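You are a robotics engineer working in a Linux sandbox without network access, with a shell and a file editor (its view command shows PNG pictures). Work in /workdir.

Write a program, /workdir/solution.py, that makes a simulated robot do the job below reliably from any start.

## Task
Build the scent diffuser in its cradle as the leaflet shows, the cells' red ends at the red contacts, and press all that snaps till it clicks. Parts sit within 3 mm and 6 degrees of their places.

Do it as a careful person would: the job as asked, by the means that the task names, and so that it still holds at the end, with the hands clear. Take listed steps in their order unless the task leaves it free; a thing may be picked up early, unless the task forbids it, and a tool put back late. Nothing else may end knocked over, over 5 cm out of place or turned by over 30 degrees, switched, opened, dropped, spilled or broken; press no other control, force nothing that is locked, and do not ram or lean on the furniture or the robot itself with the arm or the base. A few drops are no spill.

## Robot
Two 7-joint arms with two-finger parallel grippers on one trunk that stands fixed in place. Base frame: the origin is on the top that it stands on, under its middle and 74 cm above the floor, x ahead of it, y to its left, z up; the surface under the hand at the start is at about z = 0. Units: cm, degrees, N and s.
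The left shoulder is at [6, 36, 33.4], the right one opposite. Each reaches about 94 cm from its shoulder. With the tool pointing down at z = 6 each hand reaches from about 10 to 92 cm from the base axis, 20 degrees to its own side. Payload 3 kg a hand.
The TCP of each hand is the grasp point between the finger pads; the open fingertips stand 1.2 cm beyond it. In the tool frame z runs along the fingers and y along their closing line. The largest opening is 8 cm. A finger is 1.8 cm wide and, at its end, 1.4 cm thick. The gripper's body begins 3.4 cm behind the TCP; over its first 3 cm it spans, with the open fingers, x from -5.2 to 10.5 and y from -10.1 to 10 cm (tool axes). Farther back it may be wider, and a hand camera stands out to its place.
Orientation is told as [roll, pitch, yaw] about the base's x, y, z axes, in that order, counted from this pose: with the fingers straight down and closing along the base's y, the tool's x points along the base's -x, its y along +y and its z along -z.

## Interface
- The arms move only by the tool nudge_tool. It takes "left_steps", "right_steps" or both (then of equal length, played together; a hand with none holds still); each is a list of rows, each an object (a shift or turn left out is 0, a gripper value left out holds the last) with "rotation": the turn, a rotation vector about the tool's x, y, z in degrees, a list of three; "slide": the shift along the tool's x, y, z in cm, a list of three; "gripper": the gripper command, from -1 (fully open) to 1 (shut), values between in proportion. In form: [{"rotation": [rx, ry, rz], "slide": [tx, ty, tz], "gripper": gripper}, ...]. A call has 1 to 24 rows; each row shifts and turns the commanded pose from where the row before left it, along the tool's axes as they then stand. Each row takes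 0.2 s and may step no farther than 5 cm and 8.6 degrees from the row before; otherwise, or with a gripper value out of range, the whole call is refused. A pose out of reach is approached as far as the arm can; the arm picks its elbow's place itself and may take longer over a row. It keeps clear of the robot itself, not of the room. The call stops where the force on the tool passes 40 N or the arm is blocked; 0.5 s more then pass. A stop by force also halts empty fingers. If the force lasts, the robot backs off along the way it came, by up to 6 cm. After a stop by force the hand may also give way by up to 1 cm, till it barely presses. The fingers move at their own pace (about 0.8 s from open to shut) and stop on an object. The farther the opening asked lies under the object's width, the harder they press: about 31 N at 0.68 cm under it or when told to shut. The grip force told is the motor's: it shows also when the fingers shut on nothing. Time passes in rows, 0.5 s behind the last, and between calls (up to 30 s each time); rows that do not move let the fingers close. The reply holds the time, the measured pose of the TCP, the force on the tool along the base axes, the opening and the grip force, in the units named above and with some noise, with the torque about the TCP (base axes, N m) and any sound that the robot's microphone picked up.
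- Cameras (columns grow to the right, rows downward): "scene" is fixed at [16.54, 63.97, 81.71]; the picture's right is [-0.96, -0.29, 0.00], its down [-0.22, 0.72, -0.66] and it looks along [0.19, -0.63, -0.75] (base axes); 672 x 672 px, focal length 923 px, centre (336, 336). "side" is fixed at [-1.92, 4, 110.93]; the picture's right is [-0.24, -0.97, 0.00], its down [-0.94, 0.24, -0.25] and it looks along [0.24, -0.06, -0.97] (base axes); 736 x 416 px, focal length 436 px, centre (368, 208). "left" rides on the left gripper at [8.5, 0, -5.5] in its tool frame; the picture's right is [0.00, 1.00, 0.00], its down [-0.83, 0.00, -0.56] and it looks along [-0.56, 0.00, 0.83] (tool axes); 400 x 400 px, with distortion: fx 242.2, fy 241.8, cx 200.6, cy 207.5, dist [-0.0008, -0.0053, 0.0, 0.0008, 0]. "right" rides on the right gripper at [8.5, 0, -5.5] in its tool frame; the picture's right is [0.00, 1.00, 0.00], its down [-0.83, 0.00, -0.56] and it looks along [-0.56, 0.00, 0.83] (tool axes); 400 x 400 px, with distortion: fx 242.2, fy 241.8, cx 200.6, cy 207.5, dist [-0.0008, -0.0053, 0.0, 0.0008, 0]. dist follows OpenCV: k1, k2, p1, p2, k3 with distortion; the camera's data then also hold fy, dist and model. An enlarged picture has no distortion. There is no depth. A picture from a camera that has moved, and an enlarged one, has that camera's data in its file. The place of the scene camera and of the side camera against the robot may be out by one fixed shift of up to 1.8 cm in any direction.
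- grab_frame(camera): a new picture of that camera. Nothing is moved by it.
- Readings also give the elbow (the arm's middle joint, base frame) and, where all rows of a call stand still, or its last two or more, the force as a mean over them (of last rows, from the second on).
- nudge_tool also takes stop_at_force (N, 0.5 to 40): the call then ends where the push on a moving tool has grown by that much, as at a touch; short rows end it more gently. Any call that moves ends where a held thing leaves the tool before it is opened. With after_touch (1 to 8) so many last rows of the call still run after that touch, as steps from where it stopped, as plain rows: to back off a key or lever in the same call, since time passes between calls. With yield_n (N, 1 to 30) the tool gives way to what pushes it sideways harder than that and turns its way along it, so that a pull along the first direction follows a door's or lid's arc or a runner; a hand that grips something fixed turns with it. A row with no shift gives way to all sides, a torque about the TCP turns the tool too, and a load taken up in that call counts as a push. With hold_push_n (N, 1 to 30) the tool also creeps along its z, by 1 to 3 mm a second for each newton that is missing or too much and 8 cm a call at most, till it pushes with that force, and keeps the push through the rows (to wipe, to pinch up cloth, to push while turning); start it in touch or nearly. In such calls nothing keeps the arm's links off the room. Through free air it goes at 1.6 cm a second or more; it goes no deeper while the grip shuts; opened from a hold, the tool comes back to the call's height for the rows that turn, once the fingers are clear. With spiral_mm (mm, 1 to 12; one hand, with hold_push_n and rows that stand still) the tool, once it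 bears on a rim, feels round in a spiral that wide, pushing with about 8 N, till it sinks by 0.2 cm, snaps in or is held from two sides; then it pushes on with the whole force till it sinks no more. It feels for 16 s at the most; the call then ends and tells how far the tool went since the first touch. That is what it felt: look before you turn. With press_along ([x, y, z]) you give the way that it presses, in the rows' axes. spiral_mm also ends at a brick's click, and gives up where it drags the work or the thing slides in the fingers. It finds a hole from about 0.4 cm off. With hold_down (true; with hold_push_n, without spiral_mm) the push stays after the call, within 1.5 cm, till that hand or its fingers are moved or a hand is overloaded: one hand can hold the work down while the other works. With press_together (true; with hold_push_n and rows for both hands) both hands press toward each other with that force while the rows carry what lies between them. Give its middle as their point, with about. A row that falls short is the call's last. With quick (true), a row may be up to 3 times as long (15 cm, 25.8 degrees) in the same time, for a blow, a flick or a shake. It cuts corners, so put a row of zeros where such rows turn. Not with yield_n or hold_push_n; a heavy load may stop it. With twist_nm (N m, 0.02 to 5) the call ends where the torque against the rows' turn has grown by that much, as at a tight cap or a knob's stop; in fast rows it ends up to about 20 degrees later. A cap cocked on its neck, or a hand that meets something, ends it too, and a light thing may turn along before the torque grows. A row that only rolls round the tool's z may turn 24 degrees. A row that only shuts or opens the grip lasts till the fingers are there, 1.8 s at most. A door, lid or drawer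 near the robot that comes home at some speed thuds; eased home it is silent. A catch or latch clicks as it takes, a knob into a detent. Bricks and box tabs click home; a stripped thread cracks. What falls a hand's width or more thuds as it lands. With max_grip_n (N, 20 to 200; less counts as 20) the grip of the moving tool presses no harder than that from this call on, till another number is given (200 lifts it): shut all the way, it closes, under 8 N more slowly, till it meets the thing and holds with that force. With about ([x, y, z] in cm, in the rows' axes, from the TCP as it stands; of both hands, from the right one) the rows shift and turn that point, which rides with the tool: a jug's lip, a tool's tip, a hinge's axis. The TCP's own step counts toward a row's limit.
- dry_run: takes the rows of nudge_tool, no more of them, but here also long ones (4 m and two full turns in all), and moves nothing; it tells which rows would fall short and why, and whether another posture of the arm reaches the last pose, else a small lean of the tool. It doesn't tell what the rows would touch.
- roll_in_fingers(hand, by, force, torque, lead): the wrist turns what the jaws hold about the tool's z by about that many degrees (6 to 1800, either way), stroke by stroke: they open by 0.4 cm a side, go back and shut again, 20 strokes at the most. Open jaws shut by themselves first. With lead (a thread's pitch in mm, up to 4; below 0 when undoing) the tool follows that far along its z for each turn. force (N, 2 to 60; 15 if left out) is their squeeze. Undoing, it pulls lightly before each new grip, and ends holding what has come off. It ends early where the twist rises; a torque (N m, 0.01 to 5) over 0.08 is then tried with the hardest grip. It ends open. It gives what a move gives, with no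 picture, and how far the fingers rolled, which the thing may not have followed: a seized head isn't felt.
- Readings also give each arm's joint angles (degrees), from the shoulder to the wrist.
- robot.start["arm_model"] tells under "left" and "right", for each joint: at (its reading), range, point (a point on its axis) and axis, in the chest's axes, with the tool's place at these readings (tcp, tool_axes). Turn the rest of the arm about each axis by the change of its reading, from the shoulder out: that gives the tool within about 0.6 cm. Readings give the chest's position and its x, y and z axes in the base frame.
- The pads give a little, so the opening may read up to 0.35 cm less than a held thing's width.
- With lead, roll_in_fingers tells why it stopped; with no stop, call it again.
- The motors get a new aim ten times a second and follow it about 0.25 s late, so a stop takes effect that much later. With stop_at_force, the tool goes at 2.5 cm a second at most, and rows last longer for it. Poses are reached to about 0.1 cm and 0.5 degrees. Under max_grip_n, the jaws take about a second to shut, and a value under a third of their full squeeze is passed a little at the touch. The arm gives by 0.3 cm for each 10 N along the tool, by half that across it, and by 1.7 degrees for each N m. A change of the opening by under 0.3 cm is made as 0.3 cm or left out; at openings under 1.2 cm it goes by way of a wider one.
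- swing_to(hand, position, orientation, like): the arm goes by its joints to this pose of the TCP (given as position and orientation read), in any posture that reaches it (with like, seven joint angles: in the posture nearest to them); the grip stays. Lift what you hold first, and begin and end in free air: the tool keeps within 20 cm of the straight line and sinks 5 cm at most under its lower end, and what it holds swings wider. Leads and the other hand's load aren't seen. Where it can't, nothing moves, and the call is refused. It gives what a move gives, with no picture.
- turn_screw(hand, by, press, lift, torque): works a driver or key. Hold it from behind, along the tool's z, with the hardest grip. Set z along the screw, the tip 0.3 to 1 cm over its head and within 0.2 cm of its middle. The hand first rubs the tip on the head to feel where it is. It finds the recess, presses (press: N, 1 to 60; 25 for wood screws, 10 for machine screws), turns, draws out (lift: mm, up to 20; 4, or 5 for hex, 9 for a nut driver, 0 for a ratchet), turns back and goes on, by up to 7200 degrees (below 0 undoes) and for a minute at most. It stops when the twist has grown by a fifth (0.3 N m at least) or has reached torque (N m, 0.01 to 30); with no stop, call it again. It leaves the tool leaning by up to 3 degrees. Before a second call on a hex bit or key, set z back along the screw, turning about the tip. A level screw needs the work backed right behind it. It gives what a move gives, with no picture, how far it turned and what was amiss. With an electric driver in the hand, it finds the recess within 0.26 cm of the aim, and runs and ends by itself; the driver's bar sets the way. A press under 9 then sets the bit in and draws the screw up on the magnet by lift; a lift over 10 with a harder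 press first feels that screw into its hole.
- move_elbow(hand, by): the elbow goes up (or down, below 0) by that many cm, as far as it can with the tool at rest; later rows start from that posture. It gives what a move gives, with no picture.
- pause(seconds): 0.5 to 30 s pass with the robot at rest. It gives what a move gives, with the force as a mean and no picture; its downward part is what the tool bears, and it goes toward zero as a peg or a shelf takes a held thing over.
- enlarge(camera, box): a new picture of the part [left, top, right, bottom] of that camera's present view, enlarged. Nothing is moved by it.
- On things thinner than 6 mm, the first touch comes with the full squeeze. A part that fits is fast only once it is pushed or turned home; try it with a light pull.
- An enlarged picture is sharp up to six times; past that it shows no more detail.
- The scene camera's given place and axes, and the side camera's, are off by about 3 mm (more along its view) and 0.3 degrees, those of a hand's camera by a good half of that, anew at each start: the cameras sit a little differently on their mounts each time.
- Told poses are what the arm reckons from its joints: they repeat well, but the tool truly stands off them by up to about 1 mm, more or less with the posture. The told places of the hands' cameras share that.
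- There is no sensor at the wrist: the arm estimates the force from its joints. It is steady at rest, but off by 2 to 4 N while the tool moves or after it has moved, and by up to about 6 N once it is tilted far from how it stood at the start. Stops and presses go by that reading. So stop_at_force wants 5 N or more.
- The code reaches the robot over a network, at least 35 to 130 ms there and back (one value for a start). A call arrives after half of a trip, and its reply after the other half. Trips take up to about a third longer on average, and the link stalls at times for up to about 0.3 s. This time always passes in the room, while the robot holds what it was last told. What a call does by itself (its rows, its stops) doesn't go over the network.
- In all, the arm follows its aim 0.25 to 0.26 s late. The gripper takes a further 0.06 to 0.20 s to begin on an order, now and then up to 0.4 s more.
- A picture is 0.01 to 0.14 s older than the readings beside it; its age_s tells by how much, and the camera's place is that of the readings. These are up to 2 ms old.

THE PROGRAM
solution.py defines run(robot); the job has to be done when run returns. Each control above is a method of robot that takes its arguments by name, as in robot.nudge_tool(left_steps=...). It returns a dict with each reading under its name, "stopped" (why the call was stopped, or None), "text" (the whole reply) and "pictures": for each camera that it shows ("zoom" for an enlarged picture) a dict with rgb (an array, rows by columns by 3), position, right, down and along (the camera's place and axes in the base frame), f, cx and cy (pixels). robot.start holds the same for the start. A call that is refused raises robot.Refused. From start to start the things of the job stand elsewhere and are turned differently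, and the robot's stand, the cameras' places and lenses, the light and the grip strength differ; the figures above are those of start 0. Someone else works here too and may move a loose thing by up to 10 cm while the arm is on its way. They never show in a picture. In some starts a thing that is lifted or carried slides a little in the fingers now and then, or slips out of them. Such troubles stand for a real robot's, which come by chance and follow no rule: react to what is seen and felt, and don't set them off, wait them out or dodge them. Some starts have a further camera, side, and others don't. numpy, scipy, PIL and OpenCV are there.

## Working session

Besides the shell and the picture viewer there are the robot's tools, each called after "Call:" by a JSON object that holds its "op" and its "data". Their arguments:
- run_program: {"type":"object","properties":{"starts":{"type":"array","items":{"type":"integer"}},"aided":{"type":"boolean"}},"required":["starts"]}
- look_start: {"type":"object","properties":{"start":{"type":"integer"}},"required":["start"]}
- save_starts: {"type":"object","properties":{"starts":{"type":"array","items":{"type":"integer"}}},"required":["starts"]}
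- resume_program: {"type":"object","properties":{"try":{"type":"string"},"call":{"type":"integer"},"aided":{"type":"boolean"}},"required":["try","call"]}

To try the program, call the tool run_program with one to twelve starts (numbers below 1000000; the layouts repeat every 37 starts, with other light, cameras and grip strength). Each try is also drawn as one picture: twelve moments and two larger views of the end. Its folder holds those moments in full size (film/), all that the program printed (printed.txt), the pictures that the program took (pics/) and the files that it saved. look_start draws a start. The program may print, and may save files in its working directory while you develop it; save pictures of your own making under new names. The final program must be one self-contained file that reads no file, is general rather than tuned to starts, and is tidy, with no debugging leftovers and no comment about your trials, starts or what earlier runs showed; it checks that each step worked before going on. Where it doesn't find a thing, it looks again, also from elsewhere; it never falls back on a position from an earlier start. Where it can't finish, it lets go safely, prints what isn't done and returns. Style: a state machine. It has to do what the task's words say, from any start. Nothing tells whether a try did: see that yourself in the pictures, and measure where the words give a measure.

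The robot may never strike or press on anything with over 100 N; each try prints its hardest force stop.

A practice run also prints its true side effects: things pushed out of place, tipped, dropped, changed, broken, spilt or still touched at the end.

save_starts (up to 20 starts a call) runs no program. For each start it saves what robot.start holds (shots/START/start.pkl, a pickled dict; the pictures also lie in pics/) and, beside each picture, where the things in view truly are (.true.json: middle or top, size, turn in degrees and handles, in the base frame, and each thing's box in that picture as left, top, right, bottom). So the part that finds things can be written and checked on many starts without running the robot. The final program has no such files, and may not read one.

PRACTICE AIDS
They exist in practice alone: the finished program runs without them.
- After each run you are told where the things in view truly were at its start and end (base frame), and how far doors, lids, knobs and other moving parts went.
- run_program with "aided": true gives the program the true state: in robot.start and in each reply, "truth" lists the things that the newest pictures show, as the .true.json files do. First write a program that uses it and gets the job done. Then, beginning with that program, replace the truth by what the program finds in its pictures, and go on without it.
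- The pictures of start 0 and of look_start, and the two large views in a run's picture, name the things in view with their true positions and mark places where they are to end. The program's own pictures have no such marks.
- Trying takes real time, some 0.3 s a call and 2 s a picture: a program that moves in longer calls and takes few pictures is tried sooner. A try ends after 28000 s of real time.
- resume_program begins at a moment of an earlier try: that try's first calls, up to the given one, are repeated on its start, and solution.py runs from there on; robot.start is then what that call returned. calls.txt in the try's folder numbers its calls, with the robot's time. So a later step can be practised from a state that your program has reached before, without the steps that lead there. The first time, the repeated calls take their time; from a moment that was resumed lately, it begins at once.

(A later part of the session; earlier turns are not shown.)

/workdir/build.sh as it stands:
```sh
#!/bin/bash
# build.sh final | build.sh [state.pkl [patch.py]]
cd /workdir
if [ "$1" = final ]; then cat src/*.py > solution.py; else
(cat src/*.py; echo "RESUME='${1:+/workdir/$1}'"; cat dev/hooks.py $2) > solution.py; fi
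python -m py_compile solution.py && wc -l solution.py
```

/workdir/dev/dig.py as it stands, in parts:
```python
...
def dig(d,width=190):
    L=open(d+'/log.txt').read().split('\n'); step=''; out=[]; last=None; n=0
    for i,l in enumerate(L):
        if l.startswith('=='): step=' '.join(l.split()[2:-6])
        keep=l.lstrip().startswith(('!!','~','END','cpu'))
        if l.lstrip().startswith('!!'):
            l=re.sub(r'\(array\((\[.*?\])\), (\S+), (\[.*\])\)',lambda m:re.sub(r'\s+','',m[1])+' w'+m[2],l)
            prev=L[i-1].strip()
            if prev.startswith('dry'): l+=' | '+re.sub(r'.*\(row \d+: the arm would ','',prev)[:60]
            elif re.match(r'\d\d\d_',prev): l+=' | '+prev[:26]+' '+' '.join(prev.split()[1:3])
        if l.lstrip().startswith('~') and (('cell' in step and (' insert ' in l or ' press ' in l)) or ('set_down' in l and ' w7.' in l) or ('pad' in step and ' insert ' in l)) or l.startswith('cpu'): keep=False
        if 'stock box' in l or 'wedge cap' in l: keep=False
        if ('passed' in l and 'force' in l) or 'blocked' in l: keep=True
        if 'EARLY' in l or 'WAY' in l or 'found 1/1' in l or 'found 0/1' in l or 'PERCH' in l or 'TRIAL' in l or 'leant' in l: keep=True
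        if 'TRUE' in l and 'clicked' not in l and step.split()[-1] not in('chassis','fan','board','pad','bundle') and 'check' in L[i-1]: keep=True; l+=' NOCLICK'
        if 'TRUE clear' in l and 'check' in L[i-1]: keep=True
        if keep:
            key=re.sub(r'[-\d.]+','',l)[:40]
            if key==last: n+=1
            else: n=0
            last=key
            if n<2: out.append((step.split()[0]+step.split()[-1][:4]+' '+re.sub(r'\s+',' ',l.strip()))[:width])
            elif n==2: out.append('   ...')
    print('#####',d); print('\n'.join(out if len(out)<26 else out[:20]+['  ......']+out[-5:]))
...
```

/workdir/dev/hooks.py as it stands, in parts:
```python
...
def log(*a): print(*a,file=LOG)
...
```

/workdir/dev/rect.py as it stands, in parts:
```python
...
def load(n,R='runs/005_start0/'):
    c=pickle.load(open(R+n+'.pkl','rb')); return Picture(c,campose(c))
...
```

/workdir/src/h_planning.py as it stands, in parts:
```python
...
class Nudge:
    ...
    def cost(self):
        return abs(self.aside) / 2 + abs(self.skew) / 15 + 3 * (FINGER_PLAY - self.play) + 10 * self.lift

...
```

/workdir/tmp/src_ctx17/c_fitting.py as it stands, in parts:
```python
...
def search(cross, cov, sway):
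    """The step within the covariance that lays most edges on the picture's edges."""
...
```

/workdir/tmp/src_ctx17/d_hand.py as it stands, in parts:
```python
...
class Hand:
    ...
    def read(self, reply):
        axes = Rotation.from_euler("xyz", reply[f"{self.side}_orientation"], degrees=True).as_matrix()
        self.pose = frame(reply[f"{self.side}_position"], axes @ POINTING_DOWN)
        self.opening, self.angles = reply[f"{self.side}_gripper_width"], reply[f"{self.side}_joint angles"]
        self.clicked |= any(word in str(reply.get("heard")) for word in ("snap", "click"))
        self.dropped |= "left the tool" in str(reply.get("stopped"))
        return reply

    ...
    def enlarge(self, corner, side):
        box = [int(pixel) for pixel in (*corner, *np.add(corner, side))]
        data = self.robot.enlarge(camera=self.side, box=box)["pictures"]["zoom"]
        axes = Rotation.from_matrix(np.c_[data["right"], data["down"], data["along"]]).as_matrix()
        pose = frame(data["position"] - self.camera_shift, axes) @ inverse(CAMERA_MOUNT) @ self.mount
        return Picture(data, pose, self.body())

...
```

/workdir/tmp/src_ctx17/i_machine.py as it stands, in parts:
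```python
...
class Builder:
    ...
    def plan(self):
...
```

View /workdir/runs/080_start7027/film.png

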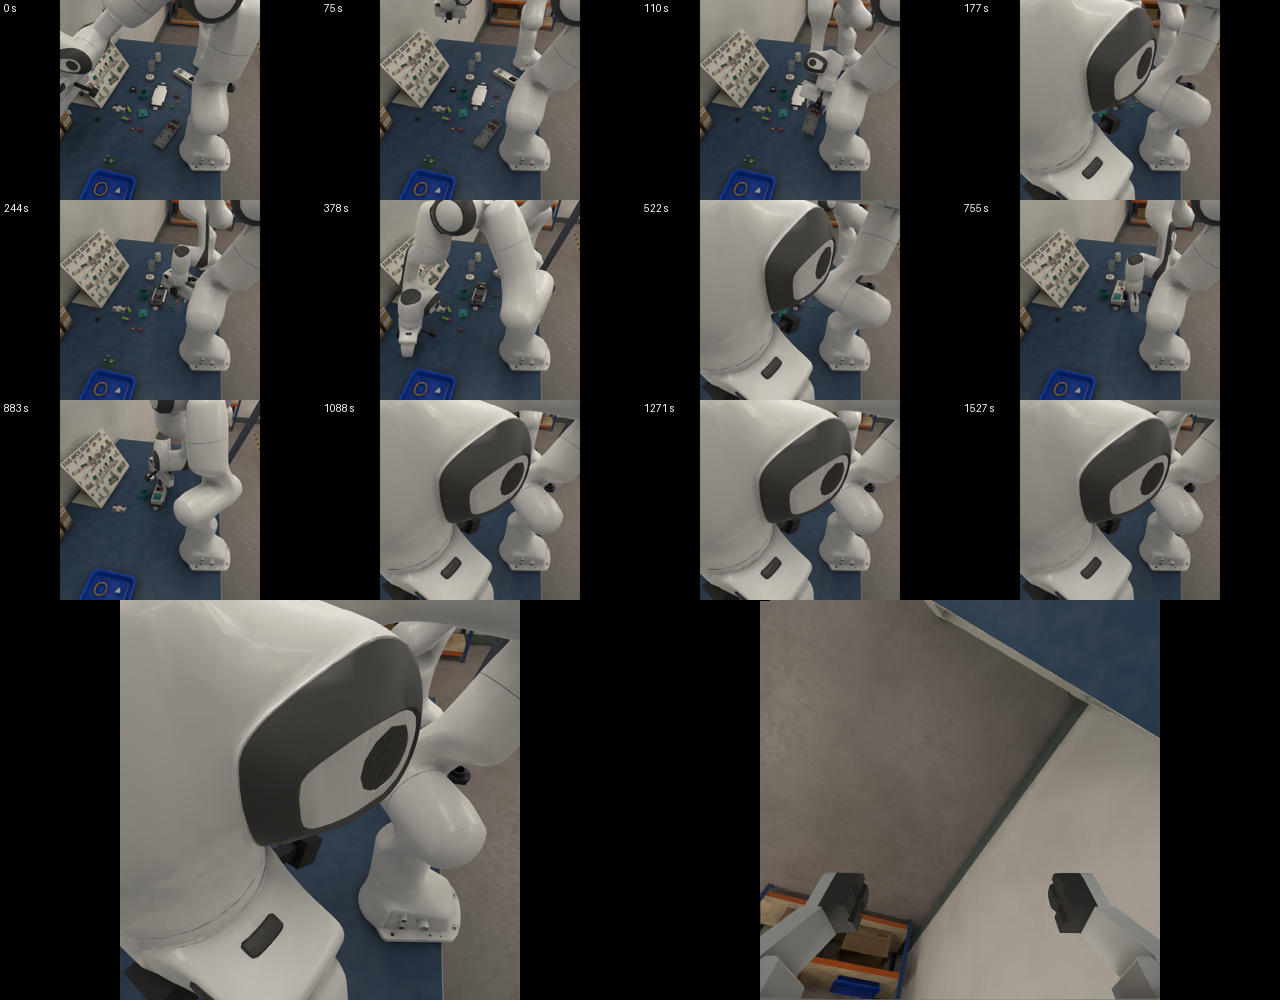

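```bash
cd /workdir && python - <<'E'
import glob,re,pickle,numpy as np
S=pickle.load(open('shots/6039/start.pkl','rb')); print(np.round(S['arm_model']['left']['range']).tolist(),np.round(S['arm_model']['right']['range']).tolist())
A=[];runs=0;w=0
for f in sorted(glob.glob('runs/0[4-8]*/log.txt')):
    t=open(f,errors='ignore').read(); a=[eval(m) for m in re.findall(r'carry cost.*?(\[[-\d., ]+,[-\d., ]+\])\n',t)]; A+=a
    if len(a)>15: runs+=1; w+=max(abs(x[2]) for x in a)>130
    L=t.split('\n')
    for i,l in enumerate(L):
        m=re.search(r'limit at (\d+) N',l)
        if m and int(m[1])>=50 and f>'runs/046':
            st=[x for x in L[:i] if x.startswith('==')][-1].split()[3]; c=[x for x in L[:i] if 'carry cost' in x]
            print(f[5:-8].replace('start',''),st,m[1],'push'*('push' in l),re.sub(r'\s+',' ',L[i+1])[:22], re.findall(r'\[[-\d., ]+,[-\d., ]+\]',L[i+1] if '!!' in L[i+1] else c[-1] if c else '')[-1:])
A=np.array(A); print(len(A),runs,w,np.histogram(abs(A[:,2]),[0,30,60,90,120,150,180])[0],np.histogram(abs(A[:,0]),[0,30,60,90,120,150,180])[0])
E
cat > dev/p_trace.py <<'E'
def patch(b):
    G['trace']=1; n=len(b.todo); plan=b.plan
    def plan_():
        return b.finish if len(b.todo)<n else plan()
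    plan_.__name__='plan'; b.plan=plan_
E
./build.sh runs/080_start7027/state_337.pkl dev/p_trace.py
```

```text
[[-164.0, 164.0], [-99.0, 99.0], [-164.0, 164.0], [6.0, 174.0], [-164.0, 164.0], [-33.0, 179.0], [-209.0, 119.0]] [[-164.0, 164.0], [-99.0, 99.0], [-164.0, 164.0], [6.0, 174.0], [-164.0, 164.0], [-33.0, 179.0], [-209.0, 119.0]]
052_2030 cover 54 push  TRUE cover [-0.06 0.0 ['[19.0, 2.7, 14.9, 158.4, 21.9, 15.9, -77.0]']
060_3016 clear 52   !! set_down: the hand ['[-44.3, 26.2, 22.0, 132.4, 87.2, 29.5, -147.4]']
067_4024 fan 56   !! approach: the hand ['[29.8, 21.0, -26.1, 135.0, 43.7, 26.7, -110.0]']
080_7024 cover 54 push  # 671 row 1 (left han ['[-19.2, 14.5, 51.6, 151.6, 11.9, 11.6, -70.8]']
080_7024 cover 60   TRUE cover [-0.01 -0. ['[-19.2, 14.5, 51.6, 151.6, 11.9, 11.6, -70.8]']
080_7027 circuit 106   !! set_down: the hand ['[-158.8, -9.6, 155.7, 160.2, -13.5, -4.6, 23.3]']
1961 71 8 [1424  449   32   32   22    2] [739 870 300  36  10   6]
2585 solution.py
```

Call:
{"op": "resume_program", "data": {"try": "080_start7027", "call": 337, "aided": true}}

```text
start 7027: the program ran to its end; ended at 450 s after 132 calls; force stops 3, the hardest at 86 N; side effects: none; picture: runs/081_start7027/film.png
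truly, at the start (base frame, cm): diffuser chassis middle [19.7, 29.7, 1.6], turned 68.0 degrees; small fan middle [46.5, 2.4, 0.5], turned 108.0 degrees; circuit board middle [41.7, 48.9, 1.4], turned 77.0 degrees; filter pad middle [19.5, 1.8, 0.5], turned -36.0 degrees; scented tube bundle middle [38.2, -31.6, 3.4], turned 71.0 degrees; fan retainer middle [18.3, 7.6, 0.5], turned -114.0 degrees; fan retainer middle [37.3, 30.8, 0.5], turned 103.0 degrees; battery cell middle [43.5, 18.8, 0.7], turned -51.0 degrees; battery cell middle [42.4, 25.6, 0.7], turned 171.0 degrees; diffuser cover middle [15.9, -15.4, 1.7], turned -34.0 degrees; battery hatch middle [35.3, 19.5, 0.8], turned -70.0 degrees; speed knob middle [57.6, 28.5, 0.8], turned 88.0 degrees; green key cap middle [20.4, 12.0, 0.6], turned 9.0 degrees; red key cap middle [33.3, 30.5, 0.6], turned 69.0 degrees; turret cup middle [38.5, 6.6, 1.7], turned -133.0 degrees; clear sleeve middle [40.7, -21.7, 2.8], turned 24.0 degrees
truly, at the end (base frame, cm): diffuser chassis middle [29.5, 4.0, 2.2], turned -90.0 degrees; small fan middle [29.5, -1.4, 2.6], turned 90.0 degrees; circuit board middle [29.4, 4.0, 4.0], turned -90.0 degrees; filter pad middle [19.5, 1.8, 0.5], turned -36.0 degrees; scented tube bundle middle [38.2, -31.6, 3.4], turned 71.0 degrees; fan retainer middle [27.9, 0.1, 3.6], turned -137.0 degrees; battery cell middle [43.5, 18.8, 0.7], turned -51.0 degrees; battery cell middle [42.4, 25.6, 0.7], turned 171.0 degrees; diffuser cover middle [15.9, -15.4, 1.7], turned -34.0 degrees; battery hatch middle [35.3, 19.5, 0.8], turned -70.0 degrees; speed knob middle [57.6, 28.5, 0.8], turned 88.0 degrees; green key cap middle [20.4, 12.0, 0.6], turned 9.0 degrees; turret cup middle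 [38.5, 6.6, 1.7], turned -133.0 degrees; clear sleeve middle [40.7, -21.7, 2.8], turned 24.0 degrees; vent cap middle [39.1, -10.5, 1.0], turned 88.0 degrees
Not done: cell, cell, cover, battery hatch, red key cap, green key cap, speed knob, filter pad, turret cup, tube bundle, clear sleeve, vent cap
```

```bash
cd /workdir && grep -v "^    [0-9][0-9][0-9]_" runs/081_start7027/log.txt | sed -n 1,75p | sed -E 's/ +/ /g; s/the force on the tool passed its//; s/\(the readings.*stop\)//; s/; another.*//' | cut -c1-150 | grep -v " reach "
```

```text
== step 4 circuit board call 0 t 0 real 0
 plan board left cost 0.7 at [41.78 48.83 1.7 ] yaw 77 lean 16 final False call 0
 > 1 move_ park [27.9 0.13 8.42] [ 1 0 120] [ 17 13 37 150 -23 21 -45]
 > 3 nudge take_a_way [27.87 0.12 9.71] [ 1 0 120] [ 15 11 40 151 -18 22 -48]
 > 4 nudge take_a_way [ 30.05 -66. 40.05] [ 0 0 -45] [-50 -31 -1 139 0 72 -6]
 > 5 nudge take_a_way [ 21.88 -70.4 43.81] [ 0 0 -65] [-58 -33 -6 135 -3 78 3]
 > 6 swing park [ 21.97 -70.41 43.73] [ 0 0 -65] [-60 -33 -4 135 -2 78 2]
 > 7 move_ travel [22.04 70.45 44.03] [ 0 0 65] [-63 -33 -2 134 -1 78 0]
 > 9 nudge take_a_way [29.95 65.55 44.02] [ 0 0 65] [-58 -33 6 134 3 78 11]
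 > 10 nudge take_a_way [41.87 48.81 17.48] [ 0 -16 77] [-61 -20 50 164 1 22 64]
 > 11 nudge take_a_way [41.81 48.84 17.3 ] [ 0 -16 77] [-61 -20 50 164 1 21 64]
 > 12 nudge take_a_way [41.75 48.84 7. ] [ 0 -16 76] [-139 -17 124 163 -16 1 80]
 > 17 nudge grasp [41.75 48.83 7.01] [ 0 -16 76] [-139 -17 124 163 -16 1 80]
 > 22 nudge grasp [41.84 48.83 1.6 ] [ 0 -16 77] [-155 -28 142 159 -14 -9 82]
 > 27 nudge grasp [41.86 48.89 1.64] [ 0 -16 77] [-156 -28 143 159 -15 -9 82]
 carry cost 6.0 stage [52.5 43.5 0. ] [-151.8, -23.5, 137.8, 160.7, -14.5, -5.7, 80.6]
 > 34 move_ travel [41.84 48.87 3.66] [ 0 -16 77] [-152 -24 138 161 -14 -6 81]
 > 36 nudge take_a_way [41.85 48.79 9.47] [ 0 -16 77] [-121 -13 106 164 -17 5 80]
 > 37 nudge take_a_way [41.76 48.88 9.54] [ -1 -16 77] [-122 -12 106 164 -17 5 79]
 > 38 nudge take_a_way [43.49 41.91 9.52] [ -1 -15 20] [-152 -7 136 166 -37 -8 41]
 # 39 row 3 (left hand):  limit at 86 N  F[17.1 25.7 6.2] w3.15
 > 39 nudge take_a_way [46.68 34.94 10.25] [ -2 -16 9] [-160 -6 158 163 -20 -6 27]
 !! set_down: the hand was stopped on its way call 39 t 371 (array([46.68, 34.94, 10.25]), 3.15, [-160.5, -6.5, 158.1, 163.2, -19.6, -6.2, 26.6])
 # 40 stopped (left hand):  limit at 57 N ; the commanded pose is now the measured one'} 
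 # 41 row 1 (left hand):  limit at 65 N  F[ 7. 20.4 4.7] w3.15
 > 41 nudge recover [45.49 30.53 10. ] [ -3 -16 3] [-166 -7 165 162 -40 -7 42]
 carry cost 6.1 stage [52.5 43.5 0. ] [-166.4, -6.8, 164.9, 162.5, -39.8, -6.8, 41.5]
 > 46 move_ travel [44.51 29.56 9.29] [ -2 -14 1] [-166 -7 166 163 -41 -6 42]
 dry 5 row 2, 3, 4, 5 (row 2: joint 1, 3 at its end (1 is at the shoulder); short by 2.2 cm and 2.0 degrees
 dry 8 row 6, 7, 8 (row 6: joint 1 at its end (1 is at the shoulder); short by 7.1 cm and 0.0 degrees
 dry 7 row 6 (row 6: joint 1, 3 at its end (1 is at the shoulder); short by 3.4 cm and 0.0 degrees
 > 51 nudge take_a_way [44.85 30.56 20.02] [ -3 -16 3] [-148 20 149 165 -29 18 30]
 > 52 nudge take_a_way [52.7 43.38 19.49] [ -1 -16 20] [-137 6 125 151 -22 18 28]
 > 53 nudge take_a_way [52.47 43.26 4.19] [ 0 -15 20] [-160 -28 164 139 80 1 -53]
 > 61 nudge set_down [52.55 43.44 1.69] [ 0 -16 20] [-141 -38 146 135 98 12 -63]
 > 62 nudge let_go [52.54 43.41 1.68] [ -1 -16 20] [-141 -38 146 135 98 12 -64]
 > 64 nudge let_go [52.52 43.4 5.57] [ -1 -16 20] [-130 -34 135 140 88 16 -54]
 TRUE circuit board [-39.39 22.95 0.8 ] y110 t0 
 plan board left cost 0.0 at [52.35 43.92 1.55] yaw -70 lean 0 final True call 64
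 > 65 move_ travel [52.51 43.43 5.58] [ 0 -16 20] [-146 -28 150 140 81 7 -52]
 > 67 nudge take_a_way [52.41 43.95 7.07] [ 0 0 -70] [-136 -28 132 139 47 29 -113]
 > 72 nudge grasp [52.32 43.94 7.04] [ 0 0 -70] [-136 -28 132 139 47 29 -113]
 > 76 nudge grasp [52.36 43.86 1.45] [ 0 0 -70] [-138 -39 137 135 63 29 -124]
 > 81 nudge grasp [52.28 43.92 1.48] [ 0 0 -70] [-138 -39 137 135 63 29 -124]
 > 88 move_ travel [52.32 43.98 3.5 ] [ 0 0 -70] [-154 -28 150 139 41 21 -109]
 > 90 nudge take_a_way [52.24 43.92 5.66] [ 0 0 -70] [-148 -26 144 140 39 24 -108]
 > 91 nudge take_a_way [29.95 4.1 6.52] [ 0 0 -180] [ -86 -15 146 154 31 17 -149]
 carry cost 0.3 seat [-86.1, -14.8, 145.8, 153.7, 31.3, 16.6, -149.4]
```

```bash
cd /workdir && sed -n '370,380p' runs/081_start7027/calls.txt; cat > solution.py <<'E'
import numpy as np
from scipy.spatial.transform import Rotation
np.set_printoptions(precision=1,suppress=True,linewidth=200)
def run(robot):
    r=robot.start
    def p(r): print(np.array(r['left_position']),np.array(r['left_orientation']).round(),np.array(r['left_joint angles']).round(),np.array(r['left_wrist_force']).round(),(r.get('stopped') or '')[20:80])
    p(r); A=Rotation.from_euler('xyz',r['left_orientation'],degrees=True).as_matrix()@np.diag([-1,1,-1])
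    d=(np.array([52.5,43.4,9.5])-r['left_position'])/10
    for k in range(10):
        r=robot.nudge_tool(left_steps=[{'slide':(d@A/2).tolist()}]*2); p(r)
        if r['stopped']: print(r['text'][:900]); robot.grab_frame(camera='scene'); break
E
```

```text
370 363.6 s enlarge
371 363.7 s enlarge
372 365.2 s move_elbow
373 365.3 s dry_run
374 366.4 s nudge_tool
375 367.1 s nudge_tool
376 369.4 s nudge_tool
377 371.0 s nudge_tool
378 371.6 s pause
379 372.4 s nudge_tool
380 372.4 s enlarge
```

Call:
{"op": "resume_program", "data": {"try": "080_start7027", "call": 374}}

```text
start 7027: the program ran to its end; ended at 378 s after 10 calls; force stops 0; side effects: df board is still touched; picture: runs/082_start7027/film.png
truly, at the start (base frame, cm): diffuser chassis middle [19.7, 29.7, 1.6], turned 68.0 degrees; small fan middle [46.5, 2.4, 0.5], turned 108.0 degrees; circuit board middle [41.7, 48.9, 1.4], turned 77.0 degrees; filter pad middle [19.5, 1.8, 0.5], turned -36.0 degrees; scented tube bundle middle [38.2, -31.6, 3.4], turned 71.0 degrees; fan retainer middle [18.3, 7.6, 0.5], turned -114.0 degrees; fan retainer middle [37.3, 30.8, 0.5], turned 103.0 degrees; battery cell middle [43.5, 18.8, 0.7], turned -51.0 degrees; battery cell middle [42.4, 25.6, 0.7], turned 171.0 degrees; diffuser cover middle [15.9, -15.4, 1.7], turned -34.0 degrees; battery hatch middle [35.3, 19.5, 0.8], turned -70.0 degrees; speed knob middle [57.6, 28.5, 0.8], turned 88.0 degrees; green key cap middle [20.4, 12.0, 0.6], turned 9.0 degrees; red key cap middle [33.3, 30.5, 0.6], turned 69.0 degrees; turret cup middle [38.5, 6.6, 1.7], turned -133.0 degrees; clear sleeve middle [40.7, -21.7, 2.8], turned 24.0 degrees
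truly, at the end (base frame, cm): diffuser chassis middle [29.5, 4.0, 2.2], turned -90.0 degrees; small fan middle [29.5, -1.4, 2.6], turned 90.0 degrees; circuit board middle [52.4, 43.5, 9.2], turned 20.0 degrees; filter pad middle [19.5, 1.8, 0.5], turned -36.0 degrees; scented tube bundle middle [38.2, -31.6, 3.4], turned 71.0 degrees; fan retainer middle [31.1, -3.1, 3.6], turned -54.0 degrees; fan retainer middle [27.9, 0.1, 3.6], turned -137.0 degrees; battery cell middle [43.5, 18.8, 0.7], turned -51.0 degrees; battery cell middle [42.4, 25.6, 0.7], turned 171.0 degrees; diffuser cover middle [15.9, -15.4, 1.7], turned -34.0 degrees; battery hatch middle [35.3, 19.5, 0.8], turned -70.0 degrees; speed knob middle [57.6, 28.5, 0.8], turned 88.0 degrees; green key cap middle [20.4, 12.0, 0.6], turned 9.0 degrees; red key cap middle [33.3, 30.5, 0.6], turned 69.0 degrees; turret cup middle [38.5, 6.6, 1.7], turned -133.0 degrees; clear sleeve middle [40.7, -21.7, 2.8], turned 24.0 degrees
[43.5 42.   9.4] [  0. -16.  20.] [-146.   -8.  130.  165.  -38.   -8.   43.] [ 1.  0. -0.] 
[44.5 42.1  9.4] [  0. -16.  20.] [-153.   -8.  137.  164.  -38.   -7.   43.] [ 0. -0.  1.] 
[45.4 42.3  9.4] [  0. -16.  20.] [-159.   -9.  143.  162.  -37.   -6.   43.] [-0.  1. -2.] 
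[46.2 42.5  9.4] [  0. -16.  20.] [-164.   -9.  148.  161.  -36.   -6.   42.] [ 1.  0. -0.] 
[47.1 42.5  9.3] [  0. -16.  20.] [-163.  -10.  153.  161.  -10.   -5.   22.] [ 1.  0. -1.] 
[48.  42.6  9.4] [  0. -16.  20.] [-163.  -10.  159.  160.   11.   -4.    5.] [ 0. -0. -2.] 
[48.9 42.9  9.4] [  0. -16.  20.] [-164.  -11.  160.  158.   11.   -4.    5.] [0. 2. 1.] 
[49.8 42.9  9.4] [  0. -16.  20.] [-165.  -12.  160.  156.   12.   -3.    4.] [ 0.  1. -0.] 
[50.7 43.1  9.4] [  0. -16.  20.] [-165.  -13.  161.  154.   16.   -2.    1.] [-2.  1.  0.] 
[51.6 43.2  9.4] [  0. -16.  20.] [-162.  -14.  160.  152.   24.   -1.   -6.] [-0. -0.  1.] 
[52.6 43.4  9.4] [  0. -16.  20.] [-160.  -16.  159.  150.   29.    0.   -9.] [-0. -0. -2.]
```

```bash
cd /workdir && python - <<'E'
import glob,re,pickle,numpy as np
A=[]
for f in sorted(glob.glob('runs/0[4-8]*/log.txt')):
    prev=None; plan=''
    for l in open(f,errors='ignore'):
        if l.startswith('  plan'): plan=re.sub(r'\s+',' ',l.split('final')[0][7:])
        m=re.search(r'carry cost.*?(\[[-\d., ]+,[-\d., ]+\])\n',l)
        if m:
            a=np.array(eval(m[1])); A.append(a); w=max(abs(a[0]),abs(a[2]))>115
            if w and not prev: print(f[5:-8].replace('start',''),plan,a.round().astype(int).tolist())
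            prev=w
A=np.array(A); print(np.histogram(A[:,3],[0,140,150,155,158,160,162,164,180])[0]); print(np.histogram(abs(A[:,4]),[0,60,90,120,140,180])[0],np.histogram(abs(A[:,6]+45),[0,90,120,140,150,180])[0],np.histogram(A[:,5],[-40,-25,-15,0,180])[0])
E
```

```text
043_108 board left cost 0.6 at [41.82 48.88 1.7 ] yaw 76 lean 16  [-118, -44, 126, 151, 88, 18, 5]
043_109 sleeve right cost 1.1 at [21.53 -3.23 2.76] yaw 57 lean 15  [-46, -26, 127, 158, 29, 14, -3]
044_114 retainer right cost 0.4 at [ 38.36 -51.49 1.65] yaw -30 lean 22  [-120, -6, 91, 166, 11, 37, -10]
044_114 cap right cost 1.0 at [ 52.04 -54.31 1.69] yaw -210 lean 30  [100, 2, -127, 162, 4, 49, 0]
044_139 pad right cost 0.2 at [ 44. -42.5 1.7] yaw 10 lean 0  [164, -46, -108, 143, -69, 47, -39]
045_114 retainer right cost 0.4 at [ 38.35 -51.53 1.65] yaw -30 lean 22  [-116, -8, 90, 166, 14, 36, -12]
046_112 retainer right cost 2.8 at [ 32.39 -34.19 1.65] yaw 60 lean 22  [-133, 2, 100, 166, -6, 36, 3]
049_1002 cup right cost 0.2 at [ 57.97 -79.13 1.9 ] yaw -18 lean 16  [-141, 22, 94, 165, -32, 37, -141]
049_1033 chassis right cost 4.1 at [17.83 24.99 1.63] yaw 84 lean 27  [-153, 79, 132, 128, -53, 113, 53]
049_1033 board left cost 0.7 at [41.68 48.82 1.7 ] yaw 77 lean 16  [-150, -24, 136, 160, -17, -6, 84]
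049_112 retainer right cost 2.6 at [ 32.38 -34.17 1.65] yaw 60 lean 22  [-119, -3, 89, 166, 5, 36, -5]
051_2018 cap right cost 0.2 at [ 13.55 -84. 1.5 ] yaw -0 lean 16  [-123, 32, 35, 138, -6, 16, -87]
061_1020 knob left cost 0.7 at [19.03 4.87 1.51] yaw -29 lean 8  [-88, -16, 160, 168, 1, -8, 43]
061_3001 retainer right cost 5.5 at [ 36.43 -17.03 1.53] yaw -0 lean 22  [-93, -32, 133, 167, -14, -26, 61]
061_3001 cell right cost 0.0 at [45.16 4. 1.65] yaw 58 lean 0  [-82, -19, 144, 147, 32, 20, -58]
061_3022 retainer left cost 0.6 at [21.44 -1.89 1.55] yaw -30 lean 22  [117, 34, -30, 137, 132, -5, -69]
080_7027 board left cost 0.7 at [41.78 48.83 1.7 ] yaw 77 lean 16  [-152, -24, 138, 160, -15, -5, 81]
080_7033 retainer right cost 0.4 at [ 38.19 -51.42 1.65] yaw -15 lean 22  [-116, -5, 88, 166, 9, 35, -8]
080_7033 cap right cost 1.0 at [ 51.88 -54.28 1.69] yaw -210 lean 30  [98, 1, -125, 163, 2, 48, 1]
081_7027 board left cost 0.7 at [41.78 48.83 1.7 ] yaw 77 lean 16  [-152, -24, 138, 161, -14, -6, 81]
[918 326 198  83  56  51  76 256]
[1859   67   22    2   14] [1783  151   25    5    0] [  13    2   22 1927]
```

```bash
cd /workdir && sed -n '/step 10/,$p' runs/080_start7003/log.txt | sed -E 's/ +/ /g; s/\(the readings.*stop\)//; s/; another.*//; s/row [0-9, ]+\(row//; s/the arm would//' | awk '!/dry/ || prev!~/dry/ {print} {prev=$0}' | cut -c1-175 | head -48; for d in runs/*; do s=${d##*start}; if [ $((s%37)) = 10 ] && [ -f $d/log.txt ]; then echo $d $(grep -A3 "step 10" $d/log.txt | grep "plan" | head -1) $(grep EARLY $d/log.txt | head -1) $(grep END $d/log.txt); fi; done; cat runs/066_start4003/printed.txt | cut -c1-100 | head
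```

```text
== step 10 green key cap call 671 t 652 real 1013
 plan cap left cost 7.9 at [ 20.11 -26.64 1.65] yaw -0 lean 22 final True call 671
 064_cap_approach_at s0.80 n152 p1 d[ 0.06 0.16 -0.07 -0.02 0.02 -0. ]
 # 686 row 8 (left hand): touch F[-1.9 -0.8 2.9] w6.06
 !! grasp: the fingers didn't get round the part call 689 t 682 (array([ 20.38, -26.38, 6.17]), 7.95, [34.9, 52.6, 42.7, 99.5, -17.0, 47.5, 79.5])
 plan cap left cost 13.4 at [ 20.17 -27.47 1.58] yaw 0 lean 22 final True call 689
 dry 3  3:  meet the robot's body; short by 2.3 cm and 0.0 degrees
 !! approach: no way to the place call 712 t 709 (array([22.04, 70.4 , 44.03]), 7.95, [-63.0, -32.8, -1.5, 134.5, -1.1, 78.2, 1.0])
 plan cap left cost 12.8 at [ 20.67 -26.47 1.52] yaw 0 lean 15 final False call 712
 dry 13  13:  meet the robot's body; short by 2.2 cm and 0.0 degrees
 !! approach: no way to the place call 720 t 720 (array([22.04, 70.4 , 44.03]), 7.95, [-63.0, -32.8, -1.5, 134.5, -1.1, 78.2, 1.0])
 plan cap left cost 11.2 at [ 20.17 -30.47 1.58] yaw 0 lean 22 final True call 720
 dry 13  13:  meet the robot's body; short by 5.4 cm and 0.0 degrees
 !! approach: no way to the place call 728 t 731 (array([22.04, 70.4 , 44.03]), 7.95, [-63.0, -32.8, -1.5, 134.5, -1.1, 78.2, 1.0])
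 plan cap left cost 17.1 at [ 20.17 -29.47 1.58] yaw 0 lean 22 final True call 728
 dry 13  13:  meet the robot's body; short by 5.4 cm and 0.0 degrees
 !! approach: no way to the place call 736 t 742 (array([22.04, 70.4 , 44.03]), 7.95, [-63.0, -32.8, -1.5, 134.5, -1.1, 78.2, 1.0])
 plan cap left cost 14.6 at [ 20.13 -26.41 1.52] yaw 15 lean 15 final False call 736
 dry 13  13:  meet the robot's body; short by 6.4 cm and 0.0 degrees
 !! approach: no way to the place call 744 t 755 (array([22.04, 70.4 , 44.03]), 7.95, [-63.0, -32.8, -1.5, 134.5, -1.1, 78.2, 1.0])
 plan cap left cost 25.7 at [ 20.17 -28.47 1.58] yaw 0 lean 22 final True call 744
 dry 13  13:  meet the robot's body; short by 4.6 cm and 0.0 degrees
 !! approach: no way to the place call 752 t 766 (array([22.04, 70.4 , 44.03]), 7.95, [-63.0, -32.8, -1.5, 134.5, -1.1, 78.2, 1.0])
 plan cap left cost 12.4 at [ 20.17 -28.47 1.88] yaw 30 lean 22 final True call 752
 dry 13  13:  meet the robot's body; short by 5.0 cm and 0.0 degrees
 !! approach: no way to the place call 760 t 781 (array([22.04, 70.4 , 44.03]), 7.95, [-63.0, -32.8, -1.5, 134.5, -1.1, 78.2, 1.0])
 plan cap left cost 15.5 at [ 21.17 -30.21 1.88] yaw 30 lean 22 final True call 760
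 dry 15  15:  meet the robot's body; short by 5.0 cm and 0.0 degrees
 !! approach: no way to the place call 768 t 796 (array([22.04, 70.4 , 44.03]), 7.95, [-63.0, -32.8, -1.5, 134.5, -1.1, 78.2, 1.0])
 plan cap left cost 18.1 at [ 19.17 -26.74 1.88] yaw 30 lean 22 final True call 768
 dry 13  13:  meet the robot's body; short by 5.0 cm and 0.0 degrees
 !! approach: no way to the place call 776 t 810 (array([22.04, 70.4 , 44.03]), 7.95, [-63.0, -32.8, -1.5, 134.5, -1.1, 78.2, 1.0])
 plan cap left cost 14.1 at [ 21.6 -29.96 1.52] yaw 30 lean 15 final False call 776
 dry 12  12:  meet the robot's body; short by 6.3 cm and 0.0 degrees
 !! approach: no way to the place call 784 t 824 (array([22.04, 70.4 , 44.03]), 7.95, [-63.0, -32.8, -1.5, 134.5, -1.1, 78.2, 1.0])
 plan cap left cost 23.6 at [ 19.67 -27.61 1.88] yaw 30 lean 22 final True call 784
 dry 13  13:  meet the robot's body; short by 5.0 cm and 0.0 degrees
 !! approach: no way to the place call 792 t 838 (array([22.04, 70.4 , 44.03]), 7.95, [-63.0, -32.8, -1.5, 134.5, -1.1, 78.2, 1.0])
 plan cap left cost 25.2 at [ 20.17 -28.47 1.58] yaw -15 lean 22 final True call 792
 065_cap_approach_at s0.77 n152 p1 d[ 0.02 -0.04 -0.07 0.01 0.03 -0. ]
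 # 804 row 8 (left hand): touch F[-0.1 -1.3 -0.4] w2.13
 !! grasp: the fingers didn't get round the part call 807 t 873 (array([ 20.39, -28.59, 6.17]), 8.01, [39.6, 57.7, 42.5, 87.8, -19.9, 58.9, 67.5])
 plan cap left cost 24.0 at [ 20.69 -29.38 1.88] yaw 30 lean 22 final True call 807
 dry 8  8:  meet the robot's body; short by 5.4 cm and 0.0 degrees
 !! approach: no way to the place call 830 t 908 (array([22.06, 70.44, 43.98]), 8.01, [-62.8, -32.7, -1.7, 134.5, -1.0, 78.0, 0.9])
 plan cap left cost 25.2 at [ 19.67 -30.45 1.92] yaw -15 lean 30 final True call 830
 dry 13  13:  meet the robot's body; short by 2.1 cm and 0.0 degrees
 !! approach: no way to the place call 838 t 921 (array([22.06, 70.44, 43.98]), 8.01, [-62.8, -32.7, -1.7, 134.5, -1.0, 78.0, 0.9])
runs/039_start84 plan cap left cost 8.3 at [ 20.02 -26.49 1.65] yaw 8 lean 22 final True call 754 END todo 0 call 1573 t 1643 real 2126
runs/049_start1009 plan cap left cost 5.9 at [ 19.99 -26.47 1.65] yaw 7 lean 22 final True call 784 END todo 0 call 1647 t 1865 real 2854
runs/067_start4006 END todo 13 call 300 t 305 real 235
runs/071_start4006 END todo 0 call 4 t 218 real 16
runs/075_start4006 END todo 13 call 282 t 285 real 283
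runs/080_start7003 plan cap left cost 7.9 at [ 20.11 -26.64 1.65] yaw -0 lean 22 final True call 671 END todo 7 call 1058 t 1248 real 1862
The diffuser is built.
```

View /workdir/runs/080_start7003/film.png

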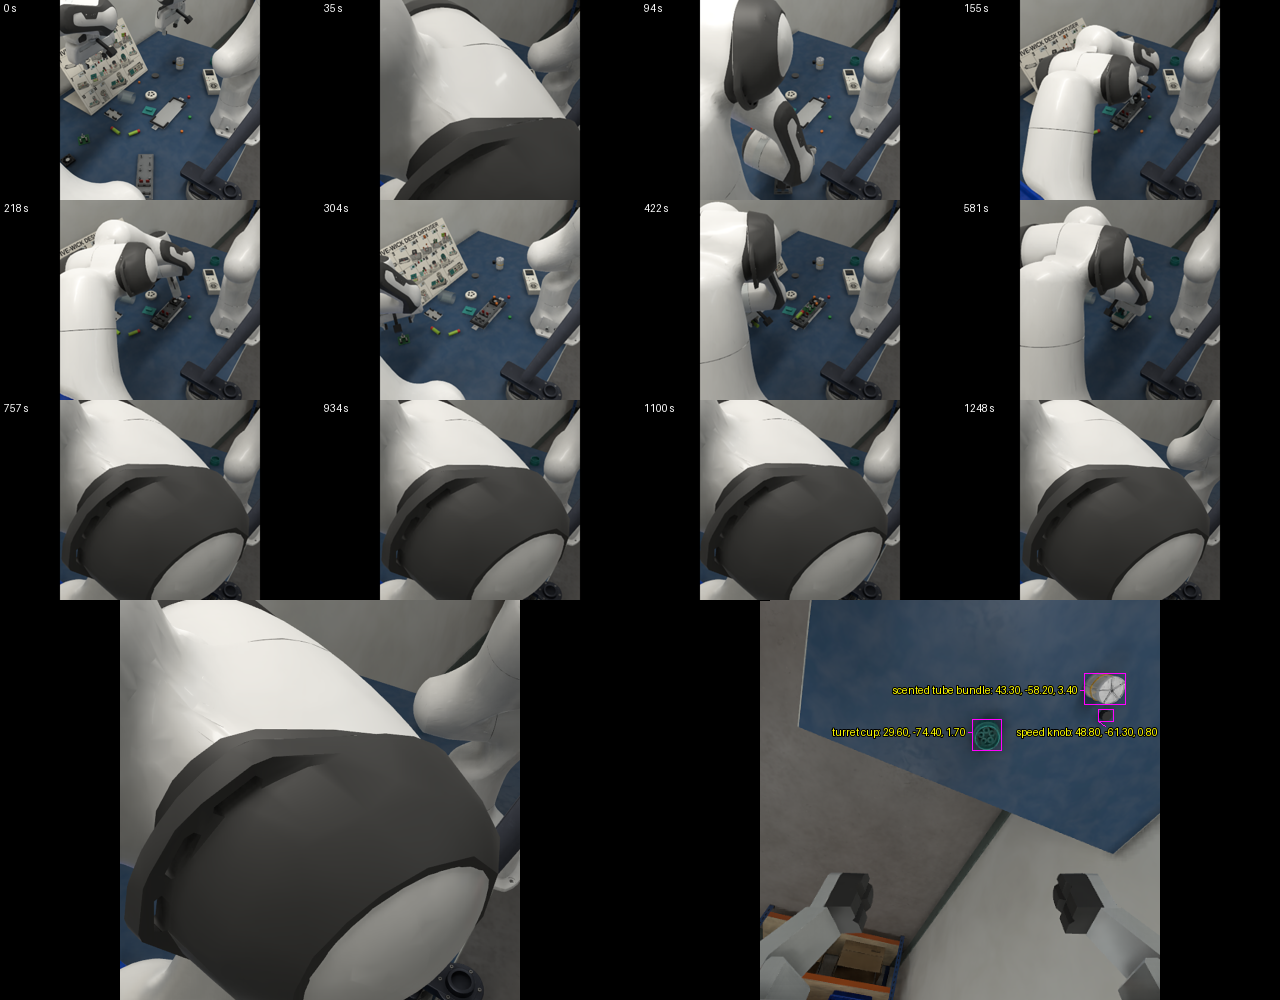

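```bash
cd /workdir && sed -n '/step 10/,$p' runs/080_start7003/log.txt | grep -v dry | grep -B2 -A1 "touch" | sed -E 's/ +/ /g' | cut -c1-150 | grep -v approach_at; cat > solution.py <<'E'
import numpy as np,cv2
from scipy.spatial.transform import Rotation
np.set_printoptions(precision=2,suppress=True,linewidth=200)
def run(robot):
    r=robot.start
    def p(r): print(np.array(r['left_position']),np.array(r['left_orientation']).round(),np.array(r['left_wrist_force']).round(),np.array(r['left_wrist_torque']),(r.get('stopped') or '')[20:50])
    p(r); A=Rotation.from_euler('xyz',r['left_orientation'],degrees=True).as_matrix()@np.diag([-1,1,-1])
    for k in range(6):
        r=robot.nudge_tool(left_steps=[{'slide':[0,0,.12]},{},{}]); p(r)
        if r['stopped'] or np.linalg.norm(r['left_wrist_force'])>12: break
    ims=[]
    for c in('scene','side'):
        try: d=robot.grab_frame(camera=c)['pictures'][c]
        except Exception: continue
        v=np.array([22,-26.5,7])-d['position']; u=np.array([v@d['right'],v@d['down']])/(v@d['along'])*d['f']+(d['cx'],d['cy']); h=16*d['f']/np.linalg.norm(v)
        ims.append(cv2.resize(robot.enlarge(camera=c,box=[int(x) for x in(*(u-h),*(u+h))])['pictures']['zoom']['rgb'][:,:,::-1],(600,600)))
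    cv2.imwrite('v.png',np.hstack(ims))
E
```

```text
 plan cap left cost 7.9 at [ 20.11 -26.64 1.65] yaw -0 lean 22 final True call 671
 # 686 row 8 (left hand): touch F[-1.9 -0.8 2.9] w6.06
 !! grasp: the fingers didn't get round the part call 689 t 682 (array([ 20.38, -26.38, 6.17]), 7.95, [34.9, 52.6, 42.7, 99.5, -17.0, 47.5, 79.5])
--
 plan cap left cost 25.2 at [ 20.17 -28.47 1.58] yaw -15 lean 22 final True call 792
 # 804 row 8 (left hand): touch F[-0.1 -1.3 -0.4] w2.13
 !! grasp: the fingers didn't get round the part call 807 t 873 (array([ 20.39, -28.59, 6.17]), 8.01, [39.6, 57.7, 42.5, 87.8, -19.9, 58.9, 67.5])
--
 plan cap left cost 31.4 at [ 20.45 -27.55 1.58] yaw -15 lean 22 final True call 846
 # 856 row 8 (left hand): touch F[ 0.9 -1.7 1.6] w4.11
 !! grasp: the fingers didn't get round the part call 859 t 967 (array([ 20.61, -27.59, 6.18]), 8.01, [38.3, 56.4, 42.5, 90.4, -19.7, 58.0, 67.7])
--
 plan cap left cost 42.3 at [ 19.65 -26.57 1.93] yaw 15 lean 30 final True call 890
 # 900 row 7 (left hand): touch F[ 0.8 -1.6 1.4] w6.09
 !! grasp: the fingers didn't get round the part call 903 t 1041 (array([ 19.57, -26.65, 6.54]), 8.01, [32.7, 51.7, 43.1, 104.1, -4.2, 39.5, 83.1])
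--
 plan cap left cost 8.1 at [ 20.12 -26.64 1.65] yaw -0 lean 22 final True call 984
 # 996 row 8 (left hand): touch F[ 1.5 -1. 1.6] w6.09
 !! grasp: the fingers didn't get round the part call 999 t 1170 (array([ 20.41, -26.43, 6.14]), 8.01, [35.5, 52.2, 42.1, 99.6, -16.3, 47.1, 79.1])
```

Call:
{"op": "resume_program", "data": {"try": "080_start7003", "call": 686}}

```text
start 7003: the program ran to its end; ended at 687 s after 10 calls; force stops 0; side effects: df cover is still touched; picture: runs/083_start7003/film.png
truly, at the start (base frame, cm): diffuser chassis middle [19.3, 5.2, 1.6], turned -55.0 degrees; small fan middle [46.7, 16.3, 0.5], turned -97.0 degrees; circuit board middle [49.5, 6.2, 1.4], turned -125.0 degrees; filter pad middle [50.4, -44.9, 0.5], turned 61.0 degrees; scented tube bundle middle [43.3, -58.2, 3.4], turned 96.0 degrees; fan retainer middle [19.0, -19.7, 0.5], turned -44.0 degrees; fan retainer middle [53.9, -35.6, 0.5], turned -157.0 degrees; battery cell middle [34.7, -7.9, 0.7], turned -118.0 degrees; battery cell middle [41.8, -4.3, 0.7], turned -6.0 degrees; diffuser cover middle [23.3, -56.2, 1.7], turned 126.0 degrees; battery hatch middle [37.3, -21.7, 0.8], turned -167.0 degrees; speed knob middle [48.8, -61.3, 0.8], turned 2.0 degrees; green key cap middle [20.2, -28.5, 0.6], turned 106.0 degrees; red key cap middle [27.2, -40.1, 0.6], turned -6.0 degrees; turret cup middle [29.6, -74.4, 1.7], turned 123.0 degrees; clear sleeve middle [50.0, -21.4, 2.8], turned -89.0 degrees
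truly, at the end (base frame, cm): diffuser chassis middle [29.5, -26.0, 2.1], turned -90.0 degrees; small fan middle [29.4, -31.5, 2.6], turned 0.0 degrees; circuit board middle [29.5, -26.0, 4.0], turned -90.0 degrees; filter pad middle [50.4, -44.9, 0.5], turned 61.0 degrees; scented tube bundle middle [43.3, -58.2, 3.4], turned 96.0 degrees; fan retainer middle [27.9, -29.9, 3.6], turned 38.0 degrees; battery cell middle [28.4, -20.4, 2.9], turned -90.0 degrees; diffuser cover middle [29.5, -26.0, 3.2], turned -90.0 degrees; battery hatch middle [29.4, -20.4, 4.8], turned -90.0 degrees; speed knob middle [48.8, -61.3, 0.8], turned 2.0 degrees; green key cap middle [20.2, -28.5, 0.6], turned 106.0 degrees; red key cap middle [28.2, -27.1, 5.1], turned 83.0 degrees; turret cup middle [29.6, -74.4, 1.7], turned 123.0 degrees; clear sleeve middle [50.0, -21.4, 2.8], turned -89.0 degrees; vent cap middle [42.4, -30.3, 1.0], turned 64.0 degrees
[ 20.42 -26.45   2.16] [-0. 22. -0.] [-2. -1.  3.] [ 0.15 -0.23  0.08] ft hand): the force on the too
[ 20.43 -26.46   2.13] [-0. 22. -0.] [-2. -1.  4.] [ 0.14 -0.34  0.1 ] 
[ 20.43 -26.47   2.11] [-0. 22. -0.] [-0. -1.  6.] [ 0.18 -0.42  0.12] 
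[ 20.45 -26.46   2.07] [-0. 21.  0.] [-1.  1.  8.] [ 0.11 -0.58  0.18] 
[ 20.44 -26.48   2.06] [-0. 21.  0.] [0. 3. 9.] [ 0.08 -0.59  0.25] 
[ 20.45 -26.48   2.03] [-0. 21.  0.] [ 1.  2. 11.] [ 0.1  -0.69  0.24] 
[ 20.43 -26.49   2.03] [-0. 21.  0.] [ 1.  3. 13.] [ 0.11 -0.85  0.32]
```

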